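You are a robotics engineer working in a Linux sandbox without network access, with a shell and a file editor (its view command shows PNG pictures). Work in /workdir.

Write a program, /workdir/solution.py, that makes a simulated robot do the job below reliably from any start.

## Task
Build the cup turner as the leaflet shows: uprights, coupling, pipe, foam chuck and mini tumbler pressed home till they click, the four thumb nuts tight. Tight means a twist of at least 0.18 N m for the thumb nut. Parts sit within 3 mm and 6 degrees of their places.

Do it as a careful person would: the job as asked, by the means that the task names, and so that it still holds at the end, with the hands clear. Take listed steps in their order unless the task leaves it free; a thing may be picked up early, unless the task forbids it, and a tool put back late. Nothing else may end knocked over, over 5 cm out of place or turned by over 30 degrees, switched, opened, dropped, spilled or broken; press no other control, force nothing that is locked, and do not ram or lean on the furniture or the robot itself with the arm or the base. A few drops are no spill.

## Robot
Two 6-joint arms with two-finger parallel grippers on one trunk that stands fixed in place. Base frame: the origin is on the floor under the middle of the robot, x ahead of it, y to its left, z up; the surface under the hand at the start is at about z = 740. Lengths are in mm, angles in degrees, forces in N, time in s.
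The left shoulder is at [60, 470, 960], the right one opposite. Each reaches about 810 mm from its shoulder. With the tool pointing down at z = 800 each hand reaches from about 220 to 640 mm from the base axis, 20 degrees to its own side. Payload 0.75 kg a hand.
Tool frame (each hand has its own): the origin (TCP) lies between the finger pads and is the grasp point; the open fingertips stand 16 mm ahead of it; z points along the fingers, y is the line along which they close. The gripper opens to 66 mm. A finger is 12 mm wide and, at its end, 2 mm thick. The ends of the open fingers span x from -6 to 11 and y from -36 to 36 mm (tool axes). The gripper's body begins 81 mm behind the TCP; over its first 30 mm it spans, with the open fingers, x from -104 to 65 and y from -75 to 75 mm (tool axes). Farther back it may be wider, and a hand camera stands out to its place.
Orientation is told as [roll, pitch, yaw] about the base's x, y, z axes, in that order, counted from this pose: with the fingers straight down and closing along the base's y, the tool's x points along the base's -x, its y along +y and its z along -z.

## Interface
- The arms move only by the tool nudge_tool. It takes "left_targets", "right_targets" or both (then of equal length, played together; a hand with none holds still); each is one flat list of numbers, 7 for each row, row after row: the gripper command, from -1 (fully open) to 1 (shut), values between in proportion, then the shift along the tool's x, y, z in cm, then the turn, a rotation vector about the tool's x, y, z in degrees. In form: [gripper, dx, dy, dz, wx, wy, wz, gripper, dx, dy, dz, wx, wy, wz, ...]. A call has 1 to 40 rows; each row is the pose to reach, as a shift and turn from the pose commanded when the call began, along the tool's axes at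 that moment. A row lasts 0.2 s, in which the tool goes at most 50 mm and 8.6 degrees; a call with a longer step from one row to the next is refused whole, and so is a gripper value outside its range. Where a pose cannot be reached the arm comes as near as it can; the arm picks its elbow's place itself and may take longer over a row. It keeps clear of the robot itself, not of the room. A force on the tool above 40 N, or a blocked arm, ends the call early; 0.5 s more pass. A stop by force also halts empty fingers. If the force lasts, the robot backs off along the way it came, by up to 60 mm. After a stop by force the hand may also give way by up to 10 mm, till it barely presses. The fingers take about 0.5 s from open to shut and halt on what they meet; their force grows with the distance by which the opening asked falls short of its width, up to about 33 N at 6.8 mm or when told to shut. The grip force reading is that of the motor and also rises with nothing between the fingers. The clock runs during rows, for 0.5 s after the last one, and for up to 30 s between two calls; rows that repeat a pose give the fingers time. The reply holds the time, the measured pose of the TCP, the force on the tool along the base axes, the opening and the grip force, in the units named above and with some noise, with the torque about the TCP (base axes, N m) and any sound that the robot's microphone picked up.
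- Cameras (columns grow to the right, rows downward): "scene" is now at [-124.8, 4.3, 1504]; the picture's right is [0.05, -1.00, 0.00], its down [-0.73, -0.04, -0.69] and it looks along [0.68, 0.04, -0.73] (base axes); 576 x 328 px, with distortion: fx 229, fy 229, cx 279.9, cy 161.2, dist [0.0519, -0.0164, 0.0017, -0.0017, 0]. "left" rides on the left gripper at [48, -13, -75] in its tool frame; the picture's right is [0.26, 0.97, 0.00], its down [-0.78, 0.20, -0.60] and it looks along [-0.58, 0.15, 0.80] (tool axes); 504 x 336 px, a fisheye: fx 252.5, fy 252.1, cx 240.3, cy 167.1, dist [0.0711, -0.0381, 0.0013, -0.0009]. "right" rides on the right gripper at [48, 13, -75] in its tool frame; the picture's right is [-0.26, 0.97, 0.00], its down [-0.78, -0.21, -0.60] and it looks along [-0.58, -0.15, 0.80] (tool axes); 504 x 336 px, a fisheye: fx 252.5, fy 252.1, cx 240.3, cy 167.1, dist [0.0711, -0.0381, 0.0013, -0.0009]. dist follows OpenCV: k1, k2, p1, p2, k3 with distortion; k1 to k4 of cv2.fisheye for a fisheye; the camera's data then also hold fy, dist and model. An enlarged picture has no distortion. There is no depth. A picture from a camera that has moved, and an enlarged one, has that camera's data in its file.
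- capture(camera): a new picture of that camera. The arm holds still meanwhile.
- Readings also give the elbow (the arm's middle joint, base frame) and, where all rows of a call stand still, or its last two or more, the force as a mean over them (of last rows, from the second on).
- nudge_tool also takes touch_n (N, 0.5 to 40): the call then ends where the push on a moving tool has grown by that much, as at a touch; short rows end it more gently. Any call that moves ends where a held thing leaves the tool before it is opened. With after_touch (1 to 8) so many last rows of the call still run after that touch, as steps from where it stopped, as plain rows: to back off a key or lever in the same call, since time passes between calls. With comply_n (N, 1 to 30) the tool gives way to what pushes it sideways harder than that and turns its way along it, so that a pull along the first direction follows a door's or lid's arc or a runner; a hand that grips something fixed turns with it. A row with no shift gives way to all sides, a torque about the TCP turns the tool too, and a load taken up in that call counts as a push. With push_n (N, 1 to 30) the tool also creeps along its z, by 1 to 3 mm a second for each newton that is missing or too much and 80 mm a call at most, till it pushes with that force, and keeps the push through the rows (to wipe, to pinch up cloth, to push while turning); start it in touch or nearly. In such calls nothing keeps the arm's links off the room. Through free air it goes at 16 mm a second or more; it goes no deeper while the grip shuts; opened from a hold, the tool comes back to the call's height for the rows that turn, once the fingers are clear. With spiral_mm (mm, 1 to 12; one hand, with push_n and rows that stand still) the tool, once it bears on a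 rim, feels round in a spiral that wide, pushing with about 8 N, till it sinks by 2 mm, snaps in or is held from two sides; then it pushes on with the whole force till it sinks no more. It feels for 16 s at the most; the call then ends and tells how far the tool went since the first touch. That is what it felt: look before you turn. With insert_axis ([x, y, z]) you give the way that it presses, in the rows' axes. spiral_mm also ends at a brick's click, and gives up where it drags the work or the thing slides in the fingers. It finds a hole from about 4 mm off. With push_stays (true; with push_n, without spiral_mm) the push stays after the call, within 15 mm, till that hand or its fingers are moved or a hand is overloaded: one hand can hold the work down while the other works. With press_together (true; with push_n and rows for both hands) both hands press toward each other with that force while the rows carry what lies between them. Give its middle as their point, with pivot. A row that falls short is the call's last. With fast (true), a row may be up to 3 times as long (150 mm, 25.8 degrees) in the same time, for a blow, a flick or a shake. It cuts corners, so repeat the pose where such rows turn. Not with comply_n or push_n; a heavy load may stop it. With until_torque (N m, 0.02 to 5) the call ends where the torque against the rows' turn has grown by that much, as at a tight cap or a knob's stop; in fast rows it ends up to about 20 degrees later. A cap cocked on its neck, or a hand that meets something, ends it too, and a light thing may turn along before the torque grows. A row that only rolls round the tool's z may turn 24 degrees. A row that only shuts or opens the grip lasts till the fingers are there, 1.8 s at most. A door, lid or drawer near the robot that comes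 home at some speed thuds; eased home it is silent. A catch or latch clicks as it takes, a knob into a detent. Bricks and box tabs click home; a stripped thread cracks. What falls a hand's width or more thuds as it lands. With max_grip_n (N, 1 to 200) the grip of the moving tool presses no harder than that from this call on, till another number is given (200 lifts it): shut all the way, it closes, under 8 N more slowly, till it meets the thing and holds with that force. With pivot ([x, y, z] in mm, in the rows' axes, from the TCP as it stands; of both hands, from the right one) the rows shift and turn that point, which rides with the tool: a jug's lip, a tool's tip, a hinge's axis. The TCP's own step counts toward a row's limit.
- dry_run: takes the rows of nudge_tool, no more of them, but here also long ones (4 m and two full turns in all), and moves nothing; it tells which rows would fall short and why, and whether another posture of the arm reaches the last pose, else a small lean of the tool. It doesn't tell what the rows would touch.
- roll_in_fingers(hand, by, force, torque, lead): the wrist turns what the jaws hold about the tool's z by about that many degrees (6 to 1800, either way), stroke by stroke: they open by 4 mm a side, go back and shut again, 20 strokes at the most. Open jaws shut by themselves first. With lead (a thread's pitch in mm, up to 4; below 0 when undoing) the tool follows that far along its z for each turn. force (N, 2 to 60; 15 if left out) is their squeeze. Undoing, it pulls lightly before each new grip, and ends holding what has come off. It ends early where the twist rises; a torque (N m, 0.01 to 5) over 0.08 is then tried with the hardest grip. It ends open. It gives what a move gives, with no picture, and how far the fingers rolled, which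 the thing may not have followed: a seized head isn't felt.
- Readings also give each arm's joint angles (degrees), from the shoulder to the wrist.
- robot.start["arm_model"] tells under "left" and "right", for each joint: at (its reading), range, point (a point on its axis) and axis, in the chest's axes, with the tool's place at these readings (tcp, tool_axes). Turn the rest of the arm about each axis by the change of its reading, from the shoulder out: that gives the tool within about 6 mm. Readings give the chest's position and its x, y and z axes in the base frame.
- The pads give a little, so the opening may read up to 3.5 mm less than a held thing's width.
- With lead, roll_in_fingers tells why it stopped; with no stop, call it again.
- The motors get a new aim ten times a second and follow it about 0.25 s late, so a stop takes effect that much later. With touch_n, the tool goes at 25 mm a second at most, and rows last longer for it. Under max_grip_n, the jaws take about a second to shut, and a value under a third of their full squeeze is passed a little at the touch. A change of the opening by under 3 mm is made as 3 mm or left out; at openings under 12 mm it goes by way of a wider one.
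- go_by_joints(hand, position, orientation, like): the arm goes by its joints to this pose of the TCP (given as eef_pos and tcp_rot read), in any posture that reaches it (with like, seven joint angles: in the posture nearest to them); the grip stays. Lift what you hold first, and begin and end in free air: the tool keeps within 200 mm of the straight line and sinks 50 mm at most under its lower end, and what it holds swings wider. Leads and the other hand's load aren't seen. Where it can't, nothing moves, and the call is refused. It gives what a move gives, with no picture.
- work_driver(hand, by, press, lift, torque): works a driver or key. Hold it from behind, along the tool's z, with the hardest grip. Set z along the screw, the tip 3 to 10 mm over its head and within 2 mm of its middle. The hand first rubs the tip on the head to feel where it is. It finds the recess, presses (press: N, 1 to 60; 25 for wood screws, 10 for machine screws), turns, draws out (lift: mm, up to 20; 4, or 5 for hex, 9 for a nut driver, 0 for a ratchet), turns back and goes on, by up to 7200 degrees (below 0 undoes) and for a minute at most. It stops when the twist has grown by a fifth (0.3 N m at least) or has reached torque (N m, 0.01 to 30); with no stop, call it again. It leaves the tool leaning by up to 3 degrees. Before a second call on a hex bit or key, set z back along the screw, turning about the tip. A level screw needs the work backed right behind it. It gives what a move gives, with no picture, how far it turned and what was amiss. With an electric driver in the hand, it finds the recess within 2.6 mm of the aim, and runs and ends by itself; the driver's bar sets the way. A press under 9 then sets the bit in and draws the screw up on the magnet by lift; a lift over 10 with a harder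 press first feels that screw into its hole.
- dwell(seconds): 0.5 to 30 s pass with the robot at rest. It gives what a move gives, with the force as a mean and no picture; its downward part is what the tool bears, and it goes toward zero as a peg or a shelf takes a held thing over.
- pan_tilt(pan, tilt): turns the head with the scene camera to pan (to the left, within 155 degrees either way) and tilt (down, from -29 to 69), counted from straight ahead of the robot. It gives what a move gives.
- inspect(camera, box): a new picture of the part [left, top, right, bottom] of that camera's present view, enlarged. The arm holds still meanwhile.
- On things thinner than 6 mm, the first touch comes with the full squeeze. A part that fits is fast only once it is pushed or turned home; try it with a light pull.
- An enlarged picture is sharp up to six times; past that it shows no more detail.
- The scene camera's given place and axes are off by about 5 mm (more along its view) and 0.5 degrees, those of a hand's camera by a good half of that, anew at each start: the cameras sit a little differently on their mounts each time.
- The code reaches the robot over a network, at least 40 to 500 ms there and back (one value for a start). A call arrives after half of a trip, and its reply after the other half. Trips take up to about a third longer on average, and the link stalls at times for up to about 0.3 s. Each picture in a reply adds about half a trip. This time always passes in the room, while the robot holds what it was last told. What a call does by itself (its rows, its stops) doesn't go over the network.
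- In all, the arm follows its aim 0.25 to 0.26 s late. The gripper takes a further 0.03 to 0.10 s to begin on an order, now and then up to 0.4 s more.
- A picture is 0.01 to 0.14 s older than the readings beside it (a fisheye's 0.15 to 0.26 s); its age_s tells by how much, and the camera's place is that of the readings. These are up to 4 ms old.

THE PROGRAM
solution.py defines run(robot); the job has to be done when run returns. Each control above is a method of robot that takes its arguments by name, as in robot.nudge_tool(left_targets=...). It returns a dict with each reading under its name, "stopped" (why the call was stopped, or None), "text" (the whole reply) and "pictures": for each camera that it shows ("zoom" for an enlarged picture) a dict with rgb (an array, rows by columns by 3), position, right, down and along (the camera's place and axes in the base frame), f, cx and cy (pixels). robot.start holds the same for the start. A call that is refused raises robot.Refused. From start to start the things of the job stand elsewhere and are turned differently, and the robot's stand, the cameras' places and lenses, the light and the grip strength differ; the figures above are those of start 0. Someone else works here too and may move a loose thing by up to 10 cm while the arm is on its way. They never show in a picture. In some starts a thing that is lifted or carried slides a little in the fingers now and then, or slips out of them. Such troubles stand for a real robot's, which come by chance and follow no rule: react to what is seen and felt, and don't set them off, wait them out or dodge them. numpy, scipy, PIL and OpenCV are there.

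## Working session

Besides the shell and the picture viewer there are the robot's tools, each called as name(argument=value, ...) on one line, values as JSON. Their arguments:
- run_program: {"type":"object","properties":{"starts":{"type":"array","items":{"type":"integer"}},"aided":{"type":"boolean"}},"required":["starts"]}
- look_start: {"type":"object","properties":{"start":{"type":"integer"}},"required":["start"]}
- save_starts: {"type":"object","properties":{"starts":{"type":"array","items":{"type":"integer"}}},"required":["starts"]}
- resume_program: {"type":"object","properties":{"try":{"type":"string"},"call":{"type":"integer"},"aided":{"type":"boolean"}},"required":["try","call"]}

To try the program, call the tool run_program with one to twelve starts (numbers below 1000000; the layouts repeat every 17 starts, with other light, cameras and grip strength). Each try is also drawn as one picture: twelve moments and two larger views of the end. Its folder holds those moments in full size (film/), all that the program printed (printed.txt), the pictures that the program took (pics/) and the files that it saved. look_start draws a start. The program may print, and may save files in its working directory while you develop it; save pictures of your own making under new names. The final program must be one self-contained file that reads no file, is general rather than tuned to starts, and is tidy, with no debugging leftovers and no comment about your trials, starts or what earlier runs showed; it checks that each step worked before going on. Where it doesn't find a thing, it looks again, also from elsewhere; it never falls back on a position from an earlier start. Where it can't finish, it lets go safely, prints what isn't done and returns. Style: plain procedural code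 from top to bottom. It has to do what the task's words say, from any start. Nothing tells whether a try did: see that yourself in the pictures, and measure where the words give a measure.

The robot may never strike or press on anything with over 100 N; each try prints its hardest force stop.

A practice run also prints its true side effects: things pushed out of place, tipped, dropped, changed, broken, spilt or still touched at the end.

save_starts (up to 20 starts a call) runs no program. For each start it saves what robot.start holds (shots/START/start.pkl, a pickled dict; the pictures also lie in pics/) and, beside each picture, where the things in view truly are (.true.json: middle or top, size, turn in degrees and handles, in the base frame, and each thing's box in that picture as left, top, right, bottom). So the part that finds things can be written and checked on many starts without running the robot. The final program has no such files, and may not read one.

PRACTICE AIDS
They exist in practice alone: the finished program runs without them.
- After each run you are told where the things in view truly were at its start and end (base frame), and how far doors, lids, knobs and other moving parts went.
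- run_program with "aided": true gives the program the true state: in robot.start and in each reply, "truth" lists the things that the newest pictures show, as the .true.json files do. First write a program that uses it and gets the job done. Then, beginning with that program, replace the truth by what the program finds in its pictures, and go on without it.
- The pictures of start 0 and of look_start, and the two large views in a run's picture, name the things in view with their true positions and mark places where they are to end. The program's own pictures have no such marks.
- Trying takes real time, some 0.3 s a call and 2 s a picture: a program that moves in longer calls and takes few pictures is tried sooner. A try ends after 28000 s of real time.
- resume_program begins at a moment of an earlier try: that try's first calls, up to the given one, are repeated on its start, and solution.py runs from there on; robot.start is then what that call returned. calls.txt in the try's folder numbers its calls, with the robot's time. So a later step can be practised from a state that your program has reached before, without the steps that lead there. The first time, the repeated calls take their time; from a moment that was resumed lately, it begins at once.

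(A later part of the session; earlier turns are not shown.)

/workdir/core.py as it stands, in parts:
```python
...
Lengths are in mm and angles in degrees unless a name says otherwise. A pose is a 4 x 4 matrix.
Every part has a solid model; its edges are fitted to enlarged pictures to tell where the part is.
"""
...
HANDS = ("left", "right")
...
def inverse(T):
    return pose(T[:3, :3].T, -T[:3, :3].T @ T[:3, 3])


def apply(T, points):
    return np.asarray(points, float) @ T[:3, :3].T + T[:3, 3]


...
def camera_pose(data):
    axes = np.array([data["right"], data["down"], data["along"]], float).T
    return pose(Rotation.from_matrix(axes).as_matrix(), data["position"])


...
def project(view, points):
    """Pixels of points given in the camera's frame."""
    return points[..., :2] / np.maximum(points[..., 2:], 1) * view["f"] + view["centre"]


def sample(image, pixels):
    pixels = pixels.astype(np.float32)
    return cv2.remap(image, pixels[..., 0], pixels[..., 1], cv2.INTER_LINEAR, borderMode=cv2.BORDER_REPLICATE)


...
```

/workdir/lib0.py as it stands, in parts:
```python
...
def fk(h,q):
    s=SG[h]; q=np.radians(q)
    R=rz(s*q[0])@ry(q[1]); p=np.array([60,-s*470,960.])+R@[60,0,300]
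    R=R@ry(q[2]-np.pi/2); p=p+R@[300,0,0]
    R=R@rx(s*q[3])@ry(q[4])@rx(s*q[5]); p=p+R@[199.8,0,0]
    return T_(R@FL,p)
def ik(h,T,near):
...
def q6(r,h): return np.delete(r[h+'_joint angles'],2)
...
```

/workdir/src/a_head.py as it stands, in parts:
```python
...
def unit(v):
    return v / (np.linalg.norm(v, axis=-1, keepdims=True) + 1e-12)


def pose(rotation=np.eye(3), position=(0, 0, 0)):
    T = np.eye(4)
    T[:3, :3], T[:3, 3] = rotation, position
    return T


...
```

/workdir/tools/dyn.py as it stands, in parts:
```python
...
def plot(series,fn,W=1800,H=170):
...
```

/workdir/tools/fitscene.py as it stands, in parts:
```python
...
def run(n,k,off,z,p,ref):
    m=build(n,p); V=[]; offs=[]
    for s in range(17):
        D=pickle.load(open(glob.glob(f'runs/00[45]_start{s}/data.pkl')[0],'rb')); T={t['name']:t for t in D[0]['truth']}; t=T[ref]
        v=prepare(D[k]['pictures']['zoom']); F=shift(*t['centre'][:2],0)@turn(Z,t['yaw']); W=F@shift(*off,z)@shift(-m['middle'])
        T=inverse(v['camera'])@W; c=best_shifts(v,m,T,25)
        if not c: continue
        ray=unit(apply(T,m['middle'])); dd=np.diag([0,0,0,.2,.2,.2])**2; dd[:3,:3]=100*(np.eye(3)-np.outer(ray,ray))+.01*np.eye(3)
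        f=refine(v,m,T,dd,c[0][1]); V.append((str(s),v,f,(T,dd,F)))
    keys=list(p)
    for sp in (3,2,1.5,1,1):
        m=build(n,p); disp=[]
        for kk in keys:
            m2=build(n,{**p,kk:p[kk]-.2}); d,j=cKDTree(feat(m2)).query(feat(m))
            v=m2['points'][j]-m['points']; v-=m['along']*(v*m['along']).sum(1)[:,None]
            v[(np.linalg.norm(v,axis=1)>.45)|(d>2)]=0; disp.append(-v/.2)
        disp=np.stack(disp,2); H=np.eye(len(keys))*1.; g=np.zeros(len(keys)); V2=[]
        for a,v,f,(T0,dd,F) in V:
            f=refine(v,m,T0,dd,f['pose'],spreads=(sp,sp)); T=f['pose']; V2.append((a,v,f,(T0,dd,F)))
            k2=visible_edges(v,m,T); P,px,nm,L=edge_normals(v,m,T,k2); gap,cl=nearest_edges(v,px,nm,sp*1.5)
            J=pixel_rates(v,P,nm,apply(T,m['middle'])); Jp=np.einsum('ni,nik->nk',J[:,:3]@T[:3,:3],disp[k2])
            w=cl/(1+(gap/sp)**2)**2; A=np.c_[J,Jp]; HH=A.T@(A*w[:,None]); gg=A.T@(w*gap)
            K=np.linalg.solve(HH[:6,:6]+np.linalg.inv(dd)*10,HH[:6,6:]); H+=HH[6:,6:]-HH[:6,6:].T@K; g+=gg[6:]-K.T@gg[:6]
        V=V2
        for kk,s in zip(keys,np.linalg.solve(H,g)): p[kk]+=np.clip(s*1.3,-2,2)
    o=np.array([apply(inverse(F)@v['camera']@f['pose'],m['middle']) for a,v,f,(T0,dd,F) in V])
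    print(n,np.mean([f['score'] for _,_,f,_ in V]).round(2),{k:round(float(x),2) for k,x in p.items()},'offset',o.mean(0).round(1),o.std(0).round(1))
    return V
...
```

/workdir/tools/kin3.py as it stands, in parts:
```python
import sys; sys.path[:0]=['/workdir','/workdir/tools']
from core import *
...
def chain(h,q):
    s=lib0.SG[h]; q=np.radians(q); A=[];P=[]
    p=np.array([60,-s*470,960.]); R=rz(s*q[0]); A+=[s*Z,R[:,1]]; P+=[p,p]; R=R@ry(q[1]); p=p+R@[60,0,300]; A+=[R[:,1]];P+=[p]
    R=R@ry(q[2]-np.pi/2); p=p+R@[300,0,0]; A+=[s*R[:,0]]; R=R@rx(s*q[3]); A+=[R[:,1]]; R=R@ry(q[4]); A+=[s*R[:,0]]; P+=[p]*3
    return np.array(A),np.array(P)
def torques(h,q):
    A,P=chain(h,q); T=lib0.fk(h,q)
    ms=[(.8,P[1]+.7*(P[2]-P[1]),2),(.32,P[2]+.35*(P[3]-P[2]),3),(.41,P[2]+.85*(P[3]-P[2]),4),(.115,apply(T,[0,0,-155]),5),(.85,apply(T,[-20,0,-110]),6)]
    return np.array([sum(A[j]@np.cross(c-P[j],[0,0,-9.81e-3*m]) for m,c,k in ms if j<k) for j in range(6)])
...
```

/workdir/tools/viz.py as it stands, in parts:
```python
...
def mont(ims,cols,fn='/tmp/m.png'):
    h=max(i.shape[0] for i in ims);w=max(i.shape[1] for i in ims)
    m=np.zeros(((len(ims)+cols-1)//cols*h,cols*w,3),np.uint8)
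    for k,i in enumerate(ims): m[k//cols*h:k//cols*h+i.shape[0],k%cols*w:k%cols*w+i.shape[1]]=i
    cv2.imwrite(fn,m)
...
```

```bash
cd /workdir; export OMP_NUM_THREADS=1; cat > tools/dyn2.py <<'E'
from kin3 import *
import dyn
def feats(h,q):
    A,P=chain(h,q); T=lib0.fk(h,q); g=np.array([0,0,-1.])
    up=(P[2]-P[1]); f=(P[3]-P[2])
    # first moments: upper arm (2 comps), forearm, tool z, tool x
    R1=np.cross(A[1],up)
    return np.array([[A[j]@np.cross(v,g)*(j<k) for v,k in((unit(up),2),(unit(R1),2),(unit(f),3),(T[:3,2],6),(T[:3,0],6))] for j in range(6)])
rows=[]
for s in (1,3,6,9):
    for d in pickle.load(open(f'runs/010_start{s}/data.pkl','rb')):
        h=d['h'];r=d['r'];T=lib0.pose(r,h); q=lib0.q6(r,h); q=lib0.ik(h,T,q); c=lib0.ik(h,d['cmd'],q)
        A,P=chain(h,q); F=np.array(r[h+'_mean force']); tau=np.array([A[j]@(np.cross((T[:3,3]-P[j])/1000,F)+r[h+'_wrist_torque']) for j in range(6)])
        if abs(q[4])>15: rows.append((s,h,q,q-c,tau,feats(h,q),F))
S=[]
for j in range(6):
    A=np.array([np.r_[np.radians(r[3][j]),-r[5][j]] for r in rows]); b=np.array([r[4][j] for r in rows]); w=np.ones(len(b))
    for _ in range(5):
        x=np.linalg.lstsq(A*w[:,None],b*w,rcond=1e-4)[0]; e=b-A@x; w=1/np.sqrt(1+(e/np.median(np.abs(e))/3)**2)
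    print(j,x,'res',np.median(np.abs(e)).round(3),'tau sd',b.std().round(2),'dq sd',np.degrees(A[:,0].std()).round(2))
    G=-A[:,1:]@x[1:]; o=np.argsort(G if j else A[:,0]); S.append((f'j{j} tau,gravity,Kdq',[b[o],G[o],A[o,0]*x[0]]))
dyn.plot(S,'/tmp/m.png')
E
python tools/dyn2.py
```

```text
No module named 'matplotlib'
0 [35.02  0.    0.    0.    0.    0.  ] res 0.18 tau sd 0.36 dq sd 0.15
1 [-10.37   0.75   1.42  -2.17  -0.26   0.05] res 0.219 tau sd 0.5 dq sd 1.0
2 [194.36  -0.    -0.     0.96   1.11  -0.18] res 0.564 tau sd 1.66 dq sd 0.43
3 [ 7.02  0.    0.    0.   -0.01 -0.03] res 0.063 tau sd 0.12 dq sd 0.25
4 [-111.47    0.      0.      0.     -0.23    0.08] res 0.866 tau sd 1.19 dq sd 0.28
5 [ 2.46  0.    0.    0.   -0.   -0.02] res 0.017 tau sd 0.03 dq sd 0.27
```

View /tmp/m.png

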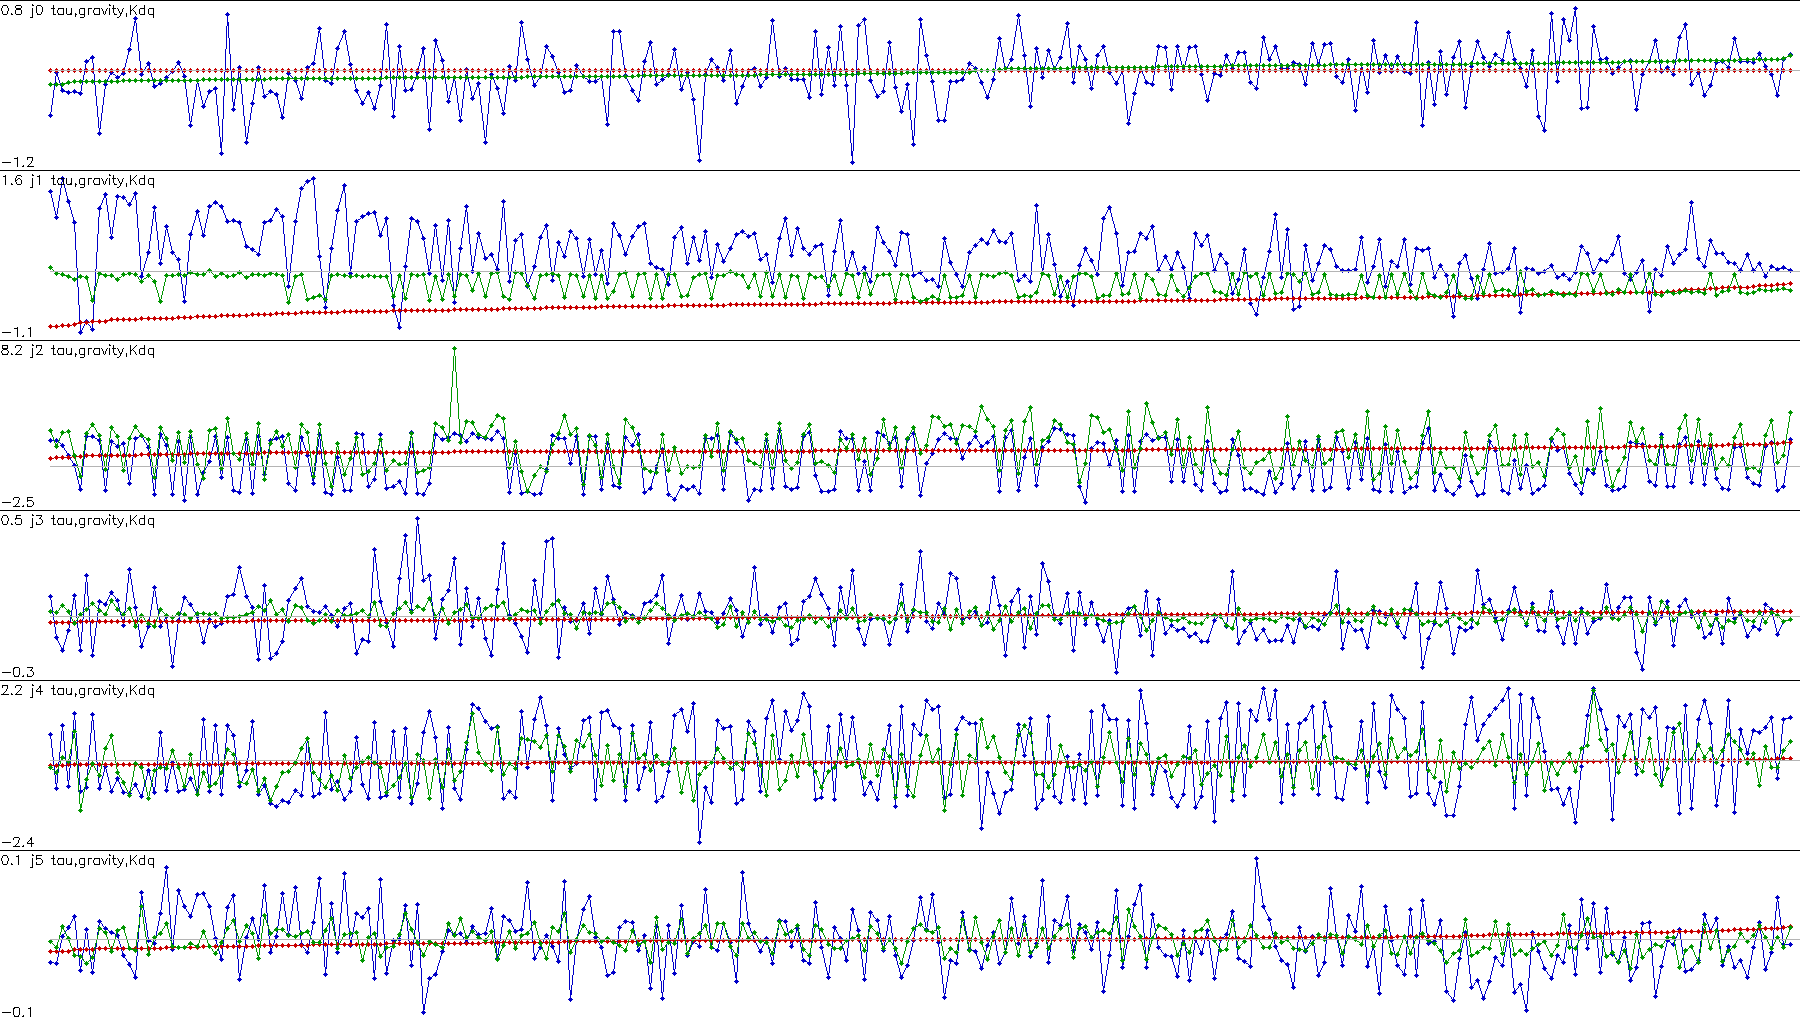

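```bash
cd /workdir; export OMP_NUM_THREADS=1; cat > tools/dyn3.py <<'E'
from kin3 import *
rows=[]
for s in (1,3,6,9):
    last=None
    for d in pickle.load(open(f'runs/010_start{s}/data.pkl','rb')):
        h=d['h'];r=d['r'];T=lib0.pose(r,h); q=lib0.q6(r,h); q=lib0.ik(h,T,q); c=lib0.ik(h,d['cmd'],q)
        if last is not None and last[0]==h and abs(q[4])>15 and q[2]>25: rows.append((s,h,q,q-c,np.sign(c-last[1])*(np.abs(c-last[1])>5),torques(h,q)))
        last=(h,c)
for j in range(6):
  for grp in [None]+([(s,h) for s in(1,3,9) for h in HANDS] if j in(1,2) else []):
    R=[r for r in rows if r[4][j]!=0 and (grp is None or r[:2]==grp)]
    A=np.array([[1,r[5][j],-r[4][j],-r[4][j]*abs(r[5][j])] for r in R]); b=np.array([r[3][j] for r in R])
    x=np.linalg.lstsq(A,b,rcond=1e-3)[0]; e=b-A@x
    print(j,grp,np.round(x,3).tolist(),'sd %.2f'%e.std(),'tau',A[:,1].min().round(1),A[:,1].max().round(1))
L=pickle.load(open('runs/007_start1/data.pkl','rb')); h='left'
q0=None
for k,C,r,n in L[:38]:
    q=lib0.ik(h,lib0.pose(r,h),lib0.q6(r,h)); c=lib0.ik(h,C[h],q)
    if q0 is None: q0=c
    print(k,r['t'],c-q0,q-c,r[h+'_force'])
E
python tools/dyn3.py
```

```text
0 None [-0.004, 0.0, 0.141, 0.0] sd 0.06 tau 0.0 0.0
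1 None [0.232, 0.142, 0.243, 0.099] sd 0.14 tau 5.5 10.6
1 (1, 'left') [0.496, 0.107, -0.043, 0.135] sd 0.15 tau 5.7 10.6
1 (1, 'right') [-0.261, 0.191, 0.822, 0.027] sd 0.14 tau 7.1 10.5
1 (3, 'left') [0.027, 0.167, 0.269, 0.104] sd 0.15 tau 6.9 10.6
1 (3, 'right') [0.084, 0.163, 0.362, 0.08] sd 0.11 tau 5.6 10.2
1 (9, 'left') [0.15, 0.153, 0.365, 0.08] sd 0.07 tau 5.5 9.8
1 (9, 'right') [0.378, 0.127, 0.791, 0.049] sd 0.15 tau 7.9 10.5
2 None [-0.767, 0.269, 0.091, 0.065] sd 0.23 tau 3.6 4.7
2 (1, 'left') [-1.432, 0.45, -0.829, 0.309] sd 0.31 tau 3.6 4.3
2 (1, 'right') [-2.249, 0.621, -2.405, 0.635] sd 0.23 tau 3.9 4.6
2 (3, 'left') [0.244, 0.03, -0.576, 0.237] sd 0.20 tau 3.7 4.4
2 (3, 'right') [-2.428, 0.647, -1.424, 0.415] sd 0.21 tau 3.6 4.5
2 (9, 'left') [0.087, 0.046, 0.064, 0.067] sd 0.12 tau 3.7 4.5
2 (9, 'right') [-2.287, 0.611, 0.062, 0.049] sd 0.23 tau 4.0 4.6
3 None [-0.018, 0.621, 0.128, 0.011] sd 0.14 tau -0.4 0.5
4 None [0.018, -0.071, 0.147, 0.354] sd 0.21 tau -0.3 0.5
5 None [-0.009, 0.082, 0.212, -0.328] sd 0.18 tau -0.1 0.1
go 2.7 [0. 0. 0. 0. 0. 0.] [ 0.09  1.29 -0.05  0.11  0.11  0.05] [2.8, -2.7, 1.1]
dw 4.4 [0. 0. 0. 0. 0. 0.] [0.11 1.25 0.07 0.03 0.1  0.09] [2.7, -2.5, 0.8]
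dw 6.1 [0. 0. 0. 0. 0. 0.] [0.07 1.27 0.08 0.1  0.15 0.03] [1.7, -2.5, 0.1]
dw 7.8 [0. 0. 0. 0. 0. 0.] [0.06 1.26 0.14 0.1  0.1  0.03] [2.7, -1.9, 1.1]
dw 9.5 [0. 0. 0. 0. 0. 0.] [0.06 1.23 0.2  0.1  0.07 0.13] [2.0, -1.8, -0.1]
mv 10.4 [ 0.3 -0.3 -0.3  0.3 -0.3  0.3] [-0.14  1.56  0.39 -0.18  0.16 -0.18] [0.6, -0.4, -1.9]
mv 11.3 [ 0.6 -0.6 -0.6  0.6 -0.6  0.6] [-0.17  1.8   0.72 -0.16  0.23 -0.37] [-1.4, 1.5, -2.2]
mv 12.2 [ 0.9 -0.9 -0.9  0.9 -0.9  0.9] [-0.01  2.07  0.9  -0.27  0.13  0.25] [-1.1, 0.4, -3.3]
mv 13.1 [ 1.2 -1.2 -1.2  1.2 -1.2  1.2] [-0.14  2.23  0.7  -0.08  0.23  0.01] [1.1, -0.7, -1.7]
mv 14.0 [ 1.5 -1.5 -1.5  1.5 -1.5  1.5] [-0.03  2.46  0.63 -0.15  0.48  0.07] [-0.6, 0.1, -3.0]
mv 14.9 [ 1.8 -1.8 -1.8  1.8 -1.8  1.8] [-0.01  2.38  0.73 -0.26  0.37  0.04] [-0.3, 1.0, -2.8]
mv 15.8 [ 1.5 -1.5 -1.5  1.5 -1.5  1.5] [ 0.19  2.05  0.41  0.05 -0.01  0.23] [2.4, -3.1, -1.4]
mv 16.7 [ 1.2 -1.2 -1.2  1.2 -1.2  1.2] [0.16 1.71 0.15 0.34 0.11 0.21] [0.6, -0.7, -0.8]
mv 17.6 [ 0.9 -0.9 -0.9  0.9 -0.9  0.9] [ 0.13  1.32  0.09  0.27 -0.13  0.37] [1.6, -2.6, 0.6]
mv 18.5 [ 0.6 -0.6 -0.6  0.6 -0.6  0.6] [ 0.27  1.04 -0.07 -0.09 -0.28  0.16] [2.2, -3.1, 0.6]
mv 19.6 [ 0.3 -0.3 -0.3  0.3 -0.3  0.3] [ 0.02  0.76 -0.17  0.17 -0.08  0.02] [1.0, -2.3, 0.2]
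mv 20.6 [ 0. -0.  0.  0.  0.  0.] [ 0.13  0.46 -0.24  0.2   0.    0.19] [1.4, -1.9, 1.7]
mv 21.5 [-0.3  0.3  0.3 -0.3  0.3 -0.3] [ 0.16  0.3  -0.3   0.23 -0.06  0.37] [0.8, -0.8, 2.2]
mv 22.6 [-0.6  0.6  0.6 -0.6  0.6 -0.6] [ 0.28  0.21 -0.01 -0.07 -0.28  0.11] [0.2, 0.0, 1.1]
mv 23.5 [-0.9  0.9  0.9 -0.9  0.9 -0.9] [ 0.09  0.17 -0.23  0.28 -0.07 -0.  ] [-0.5, -0.8, 0.6]
mv 24.4 [-1.2  1.2  1.2 -1.2  1.2 -1.2] [ 0.23  0.15 -0.15 -0.02 -0.16  0.25] [1.4, -1.2, 1.4]
mv 25.3 [-1.5  1.5  1.5 -1.5  1.5 -1.5] [ 0.23  0.42 -0.4   0.07  0.11  0.37] [-0.7, 0.1, 0.6]
mv 26.2 [-1.8  1.8  1.8 -1.8  1.8 -1.8] [ 0.19  0.28 -0.19  0.15  0.02  0.14] [-1.3, 1.3, 1.3]
mv 27.3 [ 0.2 -0.2 -0.2  0.2 -0.2  0.2] [-0.09  2.29  0.74 -0.14  0.55 -0.05] [-0.1, 0.4, -2.0]
mv 28.2 [ 0.4 -0.4 -0.4  0.4 -0.4  0.4] [-0.1   2.33  0.7  -0.2   0.39 -0.07] [-0.2, 1.3, -1.6]
mv 29.1 [ 0.6 -0.6 -0.6  0.6 -0.6  0.6] [-0.16  2.43  0.58 -0.14  0.38 -0.28] [0.4, 0.1, -2.2]
mv 30.0 [ 0.6 -0.6 -0.6  0.6 -0.6  0.6] [-0.16  2.43  0.49 -0.06  0.41 -0.3 ] [1.2, 0.4, -2.2]
mv 30.9 [ 0.6 -0.6 -0.6  0.6 -0.6  0.6] [-0.15  2.44  0.37 -0.06  0.52 -0.29] [0.3, -0.4, -2.1]
mv 32.0 [-2.4  2.4  2.4 -2.4  2.4 -2.4] [ 0.23  0.05 -0.22  0.31 -0.09  0.3 ] [-0.2, 0.2, 1.3]
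mv 32.9 [-2.6  2.6  2.6 -2.6  2.6 -2.6] [ 0.19  0.23 -0.33  0.24  0.2   0.46] [0.2, 0.4, 1.4]
mv 33.8 [-2.8  2.8  2.8 -2.8  2.8 -2.8] [ 0.23  0.14 -0.29  0.16  0.04  0.15] [0.2, -1.5, 1.0]
mv 34.7 [-2.8  2.8  2.8 -2.8  2.8 -2.8] [ 0.24  0.14 -0.18  0.08 -0.01  0.18] [1.6, -0.2, 1.6]
mv 35.6 [-2.8  2.8  2.8 -2.8  2.8 -2.8] [ 0.19  0.16 -0.12  0.13 -0.01  0.11] [1.1, -0.2, 0.5]
mv 36.6 [-1.8  1.8  1.8 -1.8  1.8 -1.8] [-0.09  1.16  0.4  -0.25  0.64  0.04] [-2.7, 3.1, -1.1]
mv 37.5 [-0.8  0.8  0.8 -0.8  0.8 -0.8] [-0.26  2.13  0.86 -0.26  0.47 -0.45] [-0.7, 0.0, -2.8]
mv 38.5 [ 0.2 -0.2 -0.2  0.2 -0.2  0.2] [-0.31  2.21  1.03  0.01  0.2  -0.19] [0.0, 0.5, -2.7]
mv 39.6 [-0.31  1.41 -1.33  0.21 -0.68 -0.32] [0.01 0.56 0.95 0.06 0.32 0.15] [-4.1, 3.6, -1.3]
mv 40.7 [-0.28  1.19 -0.13  0.21 -1.65 -0.28] [-0.07  0.8  -0.23 -0.02  0.39  0.09] [1.3, -0.4, 1.6]
```

```bash
cd /workdir; export OMP_NUM_THREADS=1
python - <<'E'
import pickle,cv2,numpy as np,sys,glob
sys.path[:0]=['/workdir','/workdir/tools']; import viz
from core import *
ims=[]
for s in (0,4,7,13,14,10):
    D=pickle.load(open(glob.glob(f'runs/00[45]_start{s}/data.pkl')[0],'rb'))
    xs=np.arange(1000,180,-2.);ys=np.arange(760,-720,-2.); P=np.stack([*np.meshgrid(xs,ys,indexing='ij'),np.full((len(xs),len(ys)),740.)],-1)
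    im=np.zeros(P.shape,np.uint8)
    for d in D:
        p=list(d['pictures'].values())[0]; v=dict(f=p['f'],centre=np.array([p['cx'],p['cy']])); px=project(v,apply(inverse(camera_pose(p)),P))
        ok=np.all((px>0)&(px<np.array(p['rgb'].shape[1::-1])-1),-1); im[ok]=sample(np.ascontiguousarray(p['rgb'][:,:,::-1]),px)[ok]
    for x in range(200,1000,100): im[(1000-x)//2,::6]=(0,255,255)
    for y in range(-700,760,100): im[::6,(760-y)//2]=(0,255,255)
    cv2.putText(im,str(s),(3,14),0,.5,(0,0,255)); ims.append(im)
viz.mont(ims,2)
E
cat runs/005_start9/solution.py; python -c "import scipy,numpy,cv2,sys;print(scipy.__version__,numpy.__version__,cv2.__version__,sys.version)"
```

```text
import sys; sys.path.insert(0,'/workdir')
from lib0 import *
def run(robot):
    t0=time.time()
    print(robot.start['chest position'],robot.start['chest axes'],robot.start['arm_model']['left']['point'][0],robot.start['left_eef_pos'],robot.start['right_eef_pos'])
    r=robot.go_by_joints(hand='left',position=[150,560,1100],orientation=[0,0,45])
    r=robot.go_by_joints(hand='right',position=[150,-560,1100],orientation=[0,0,-45])
    r=robot.pan_tilt(pan=0,tilt=50)
    print(time.time()-t0)
    r=robot.capture(camera='scene'); c=r['pictures']['scene']
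    print(time.time()-t0)
    out=[r]
    for (y0,y1) in ((260,600),(-120,260),(-450,-80)):
        uv=proj(c,np.array([[x,y,z] for x,z in ((250,740),(620,860)) for y in (y0,y1)],float))
        b=[*uv.min(0),*uv.max(0)]
        out.append(robot.inspect(camera='scene',box=[int(v) for v in b]))
        print(time.time()-t0)
    pickle.dump(out,open('data.pkl','wb'))
1.16.1 2.3.5 4.12.0 3.13.15 (main, Aug  5 2026, 12:25:43) [GCC 15.3.0]
```

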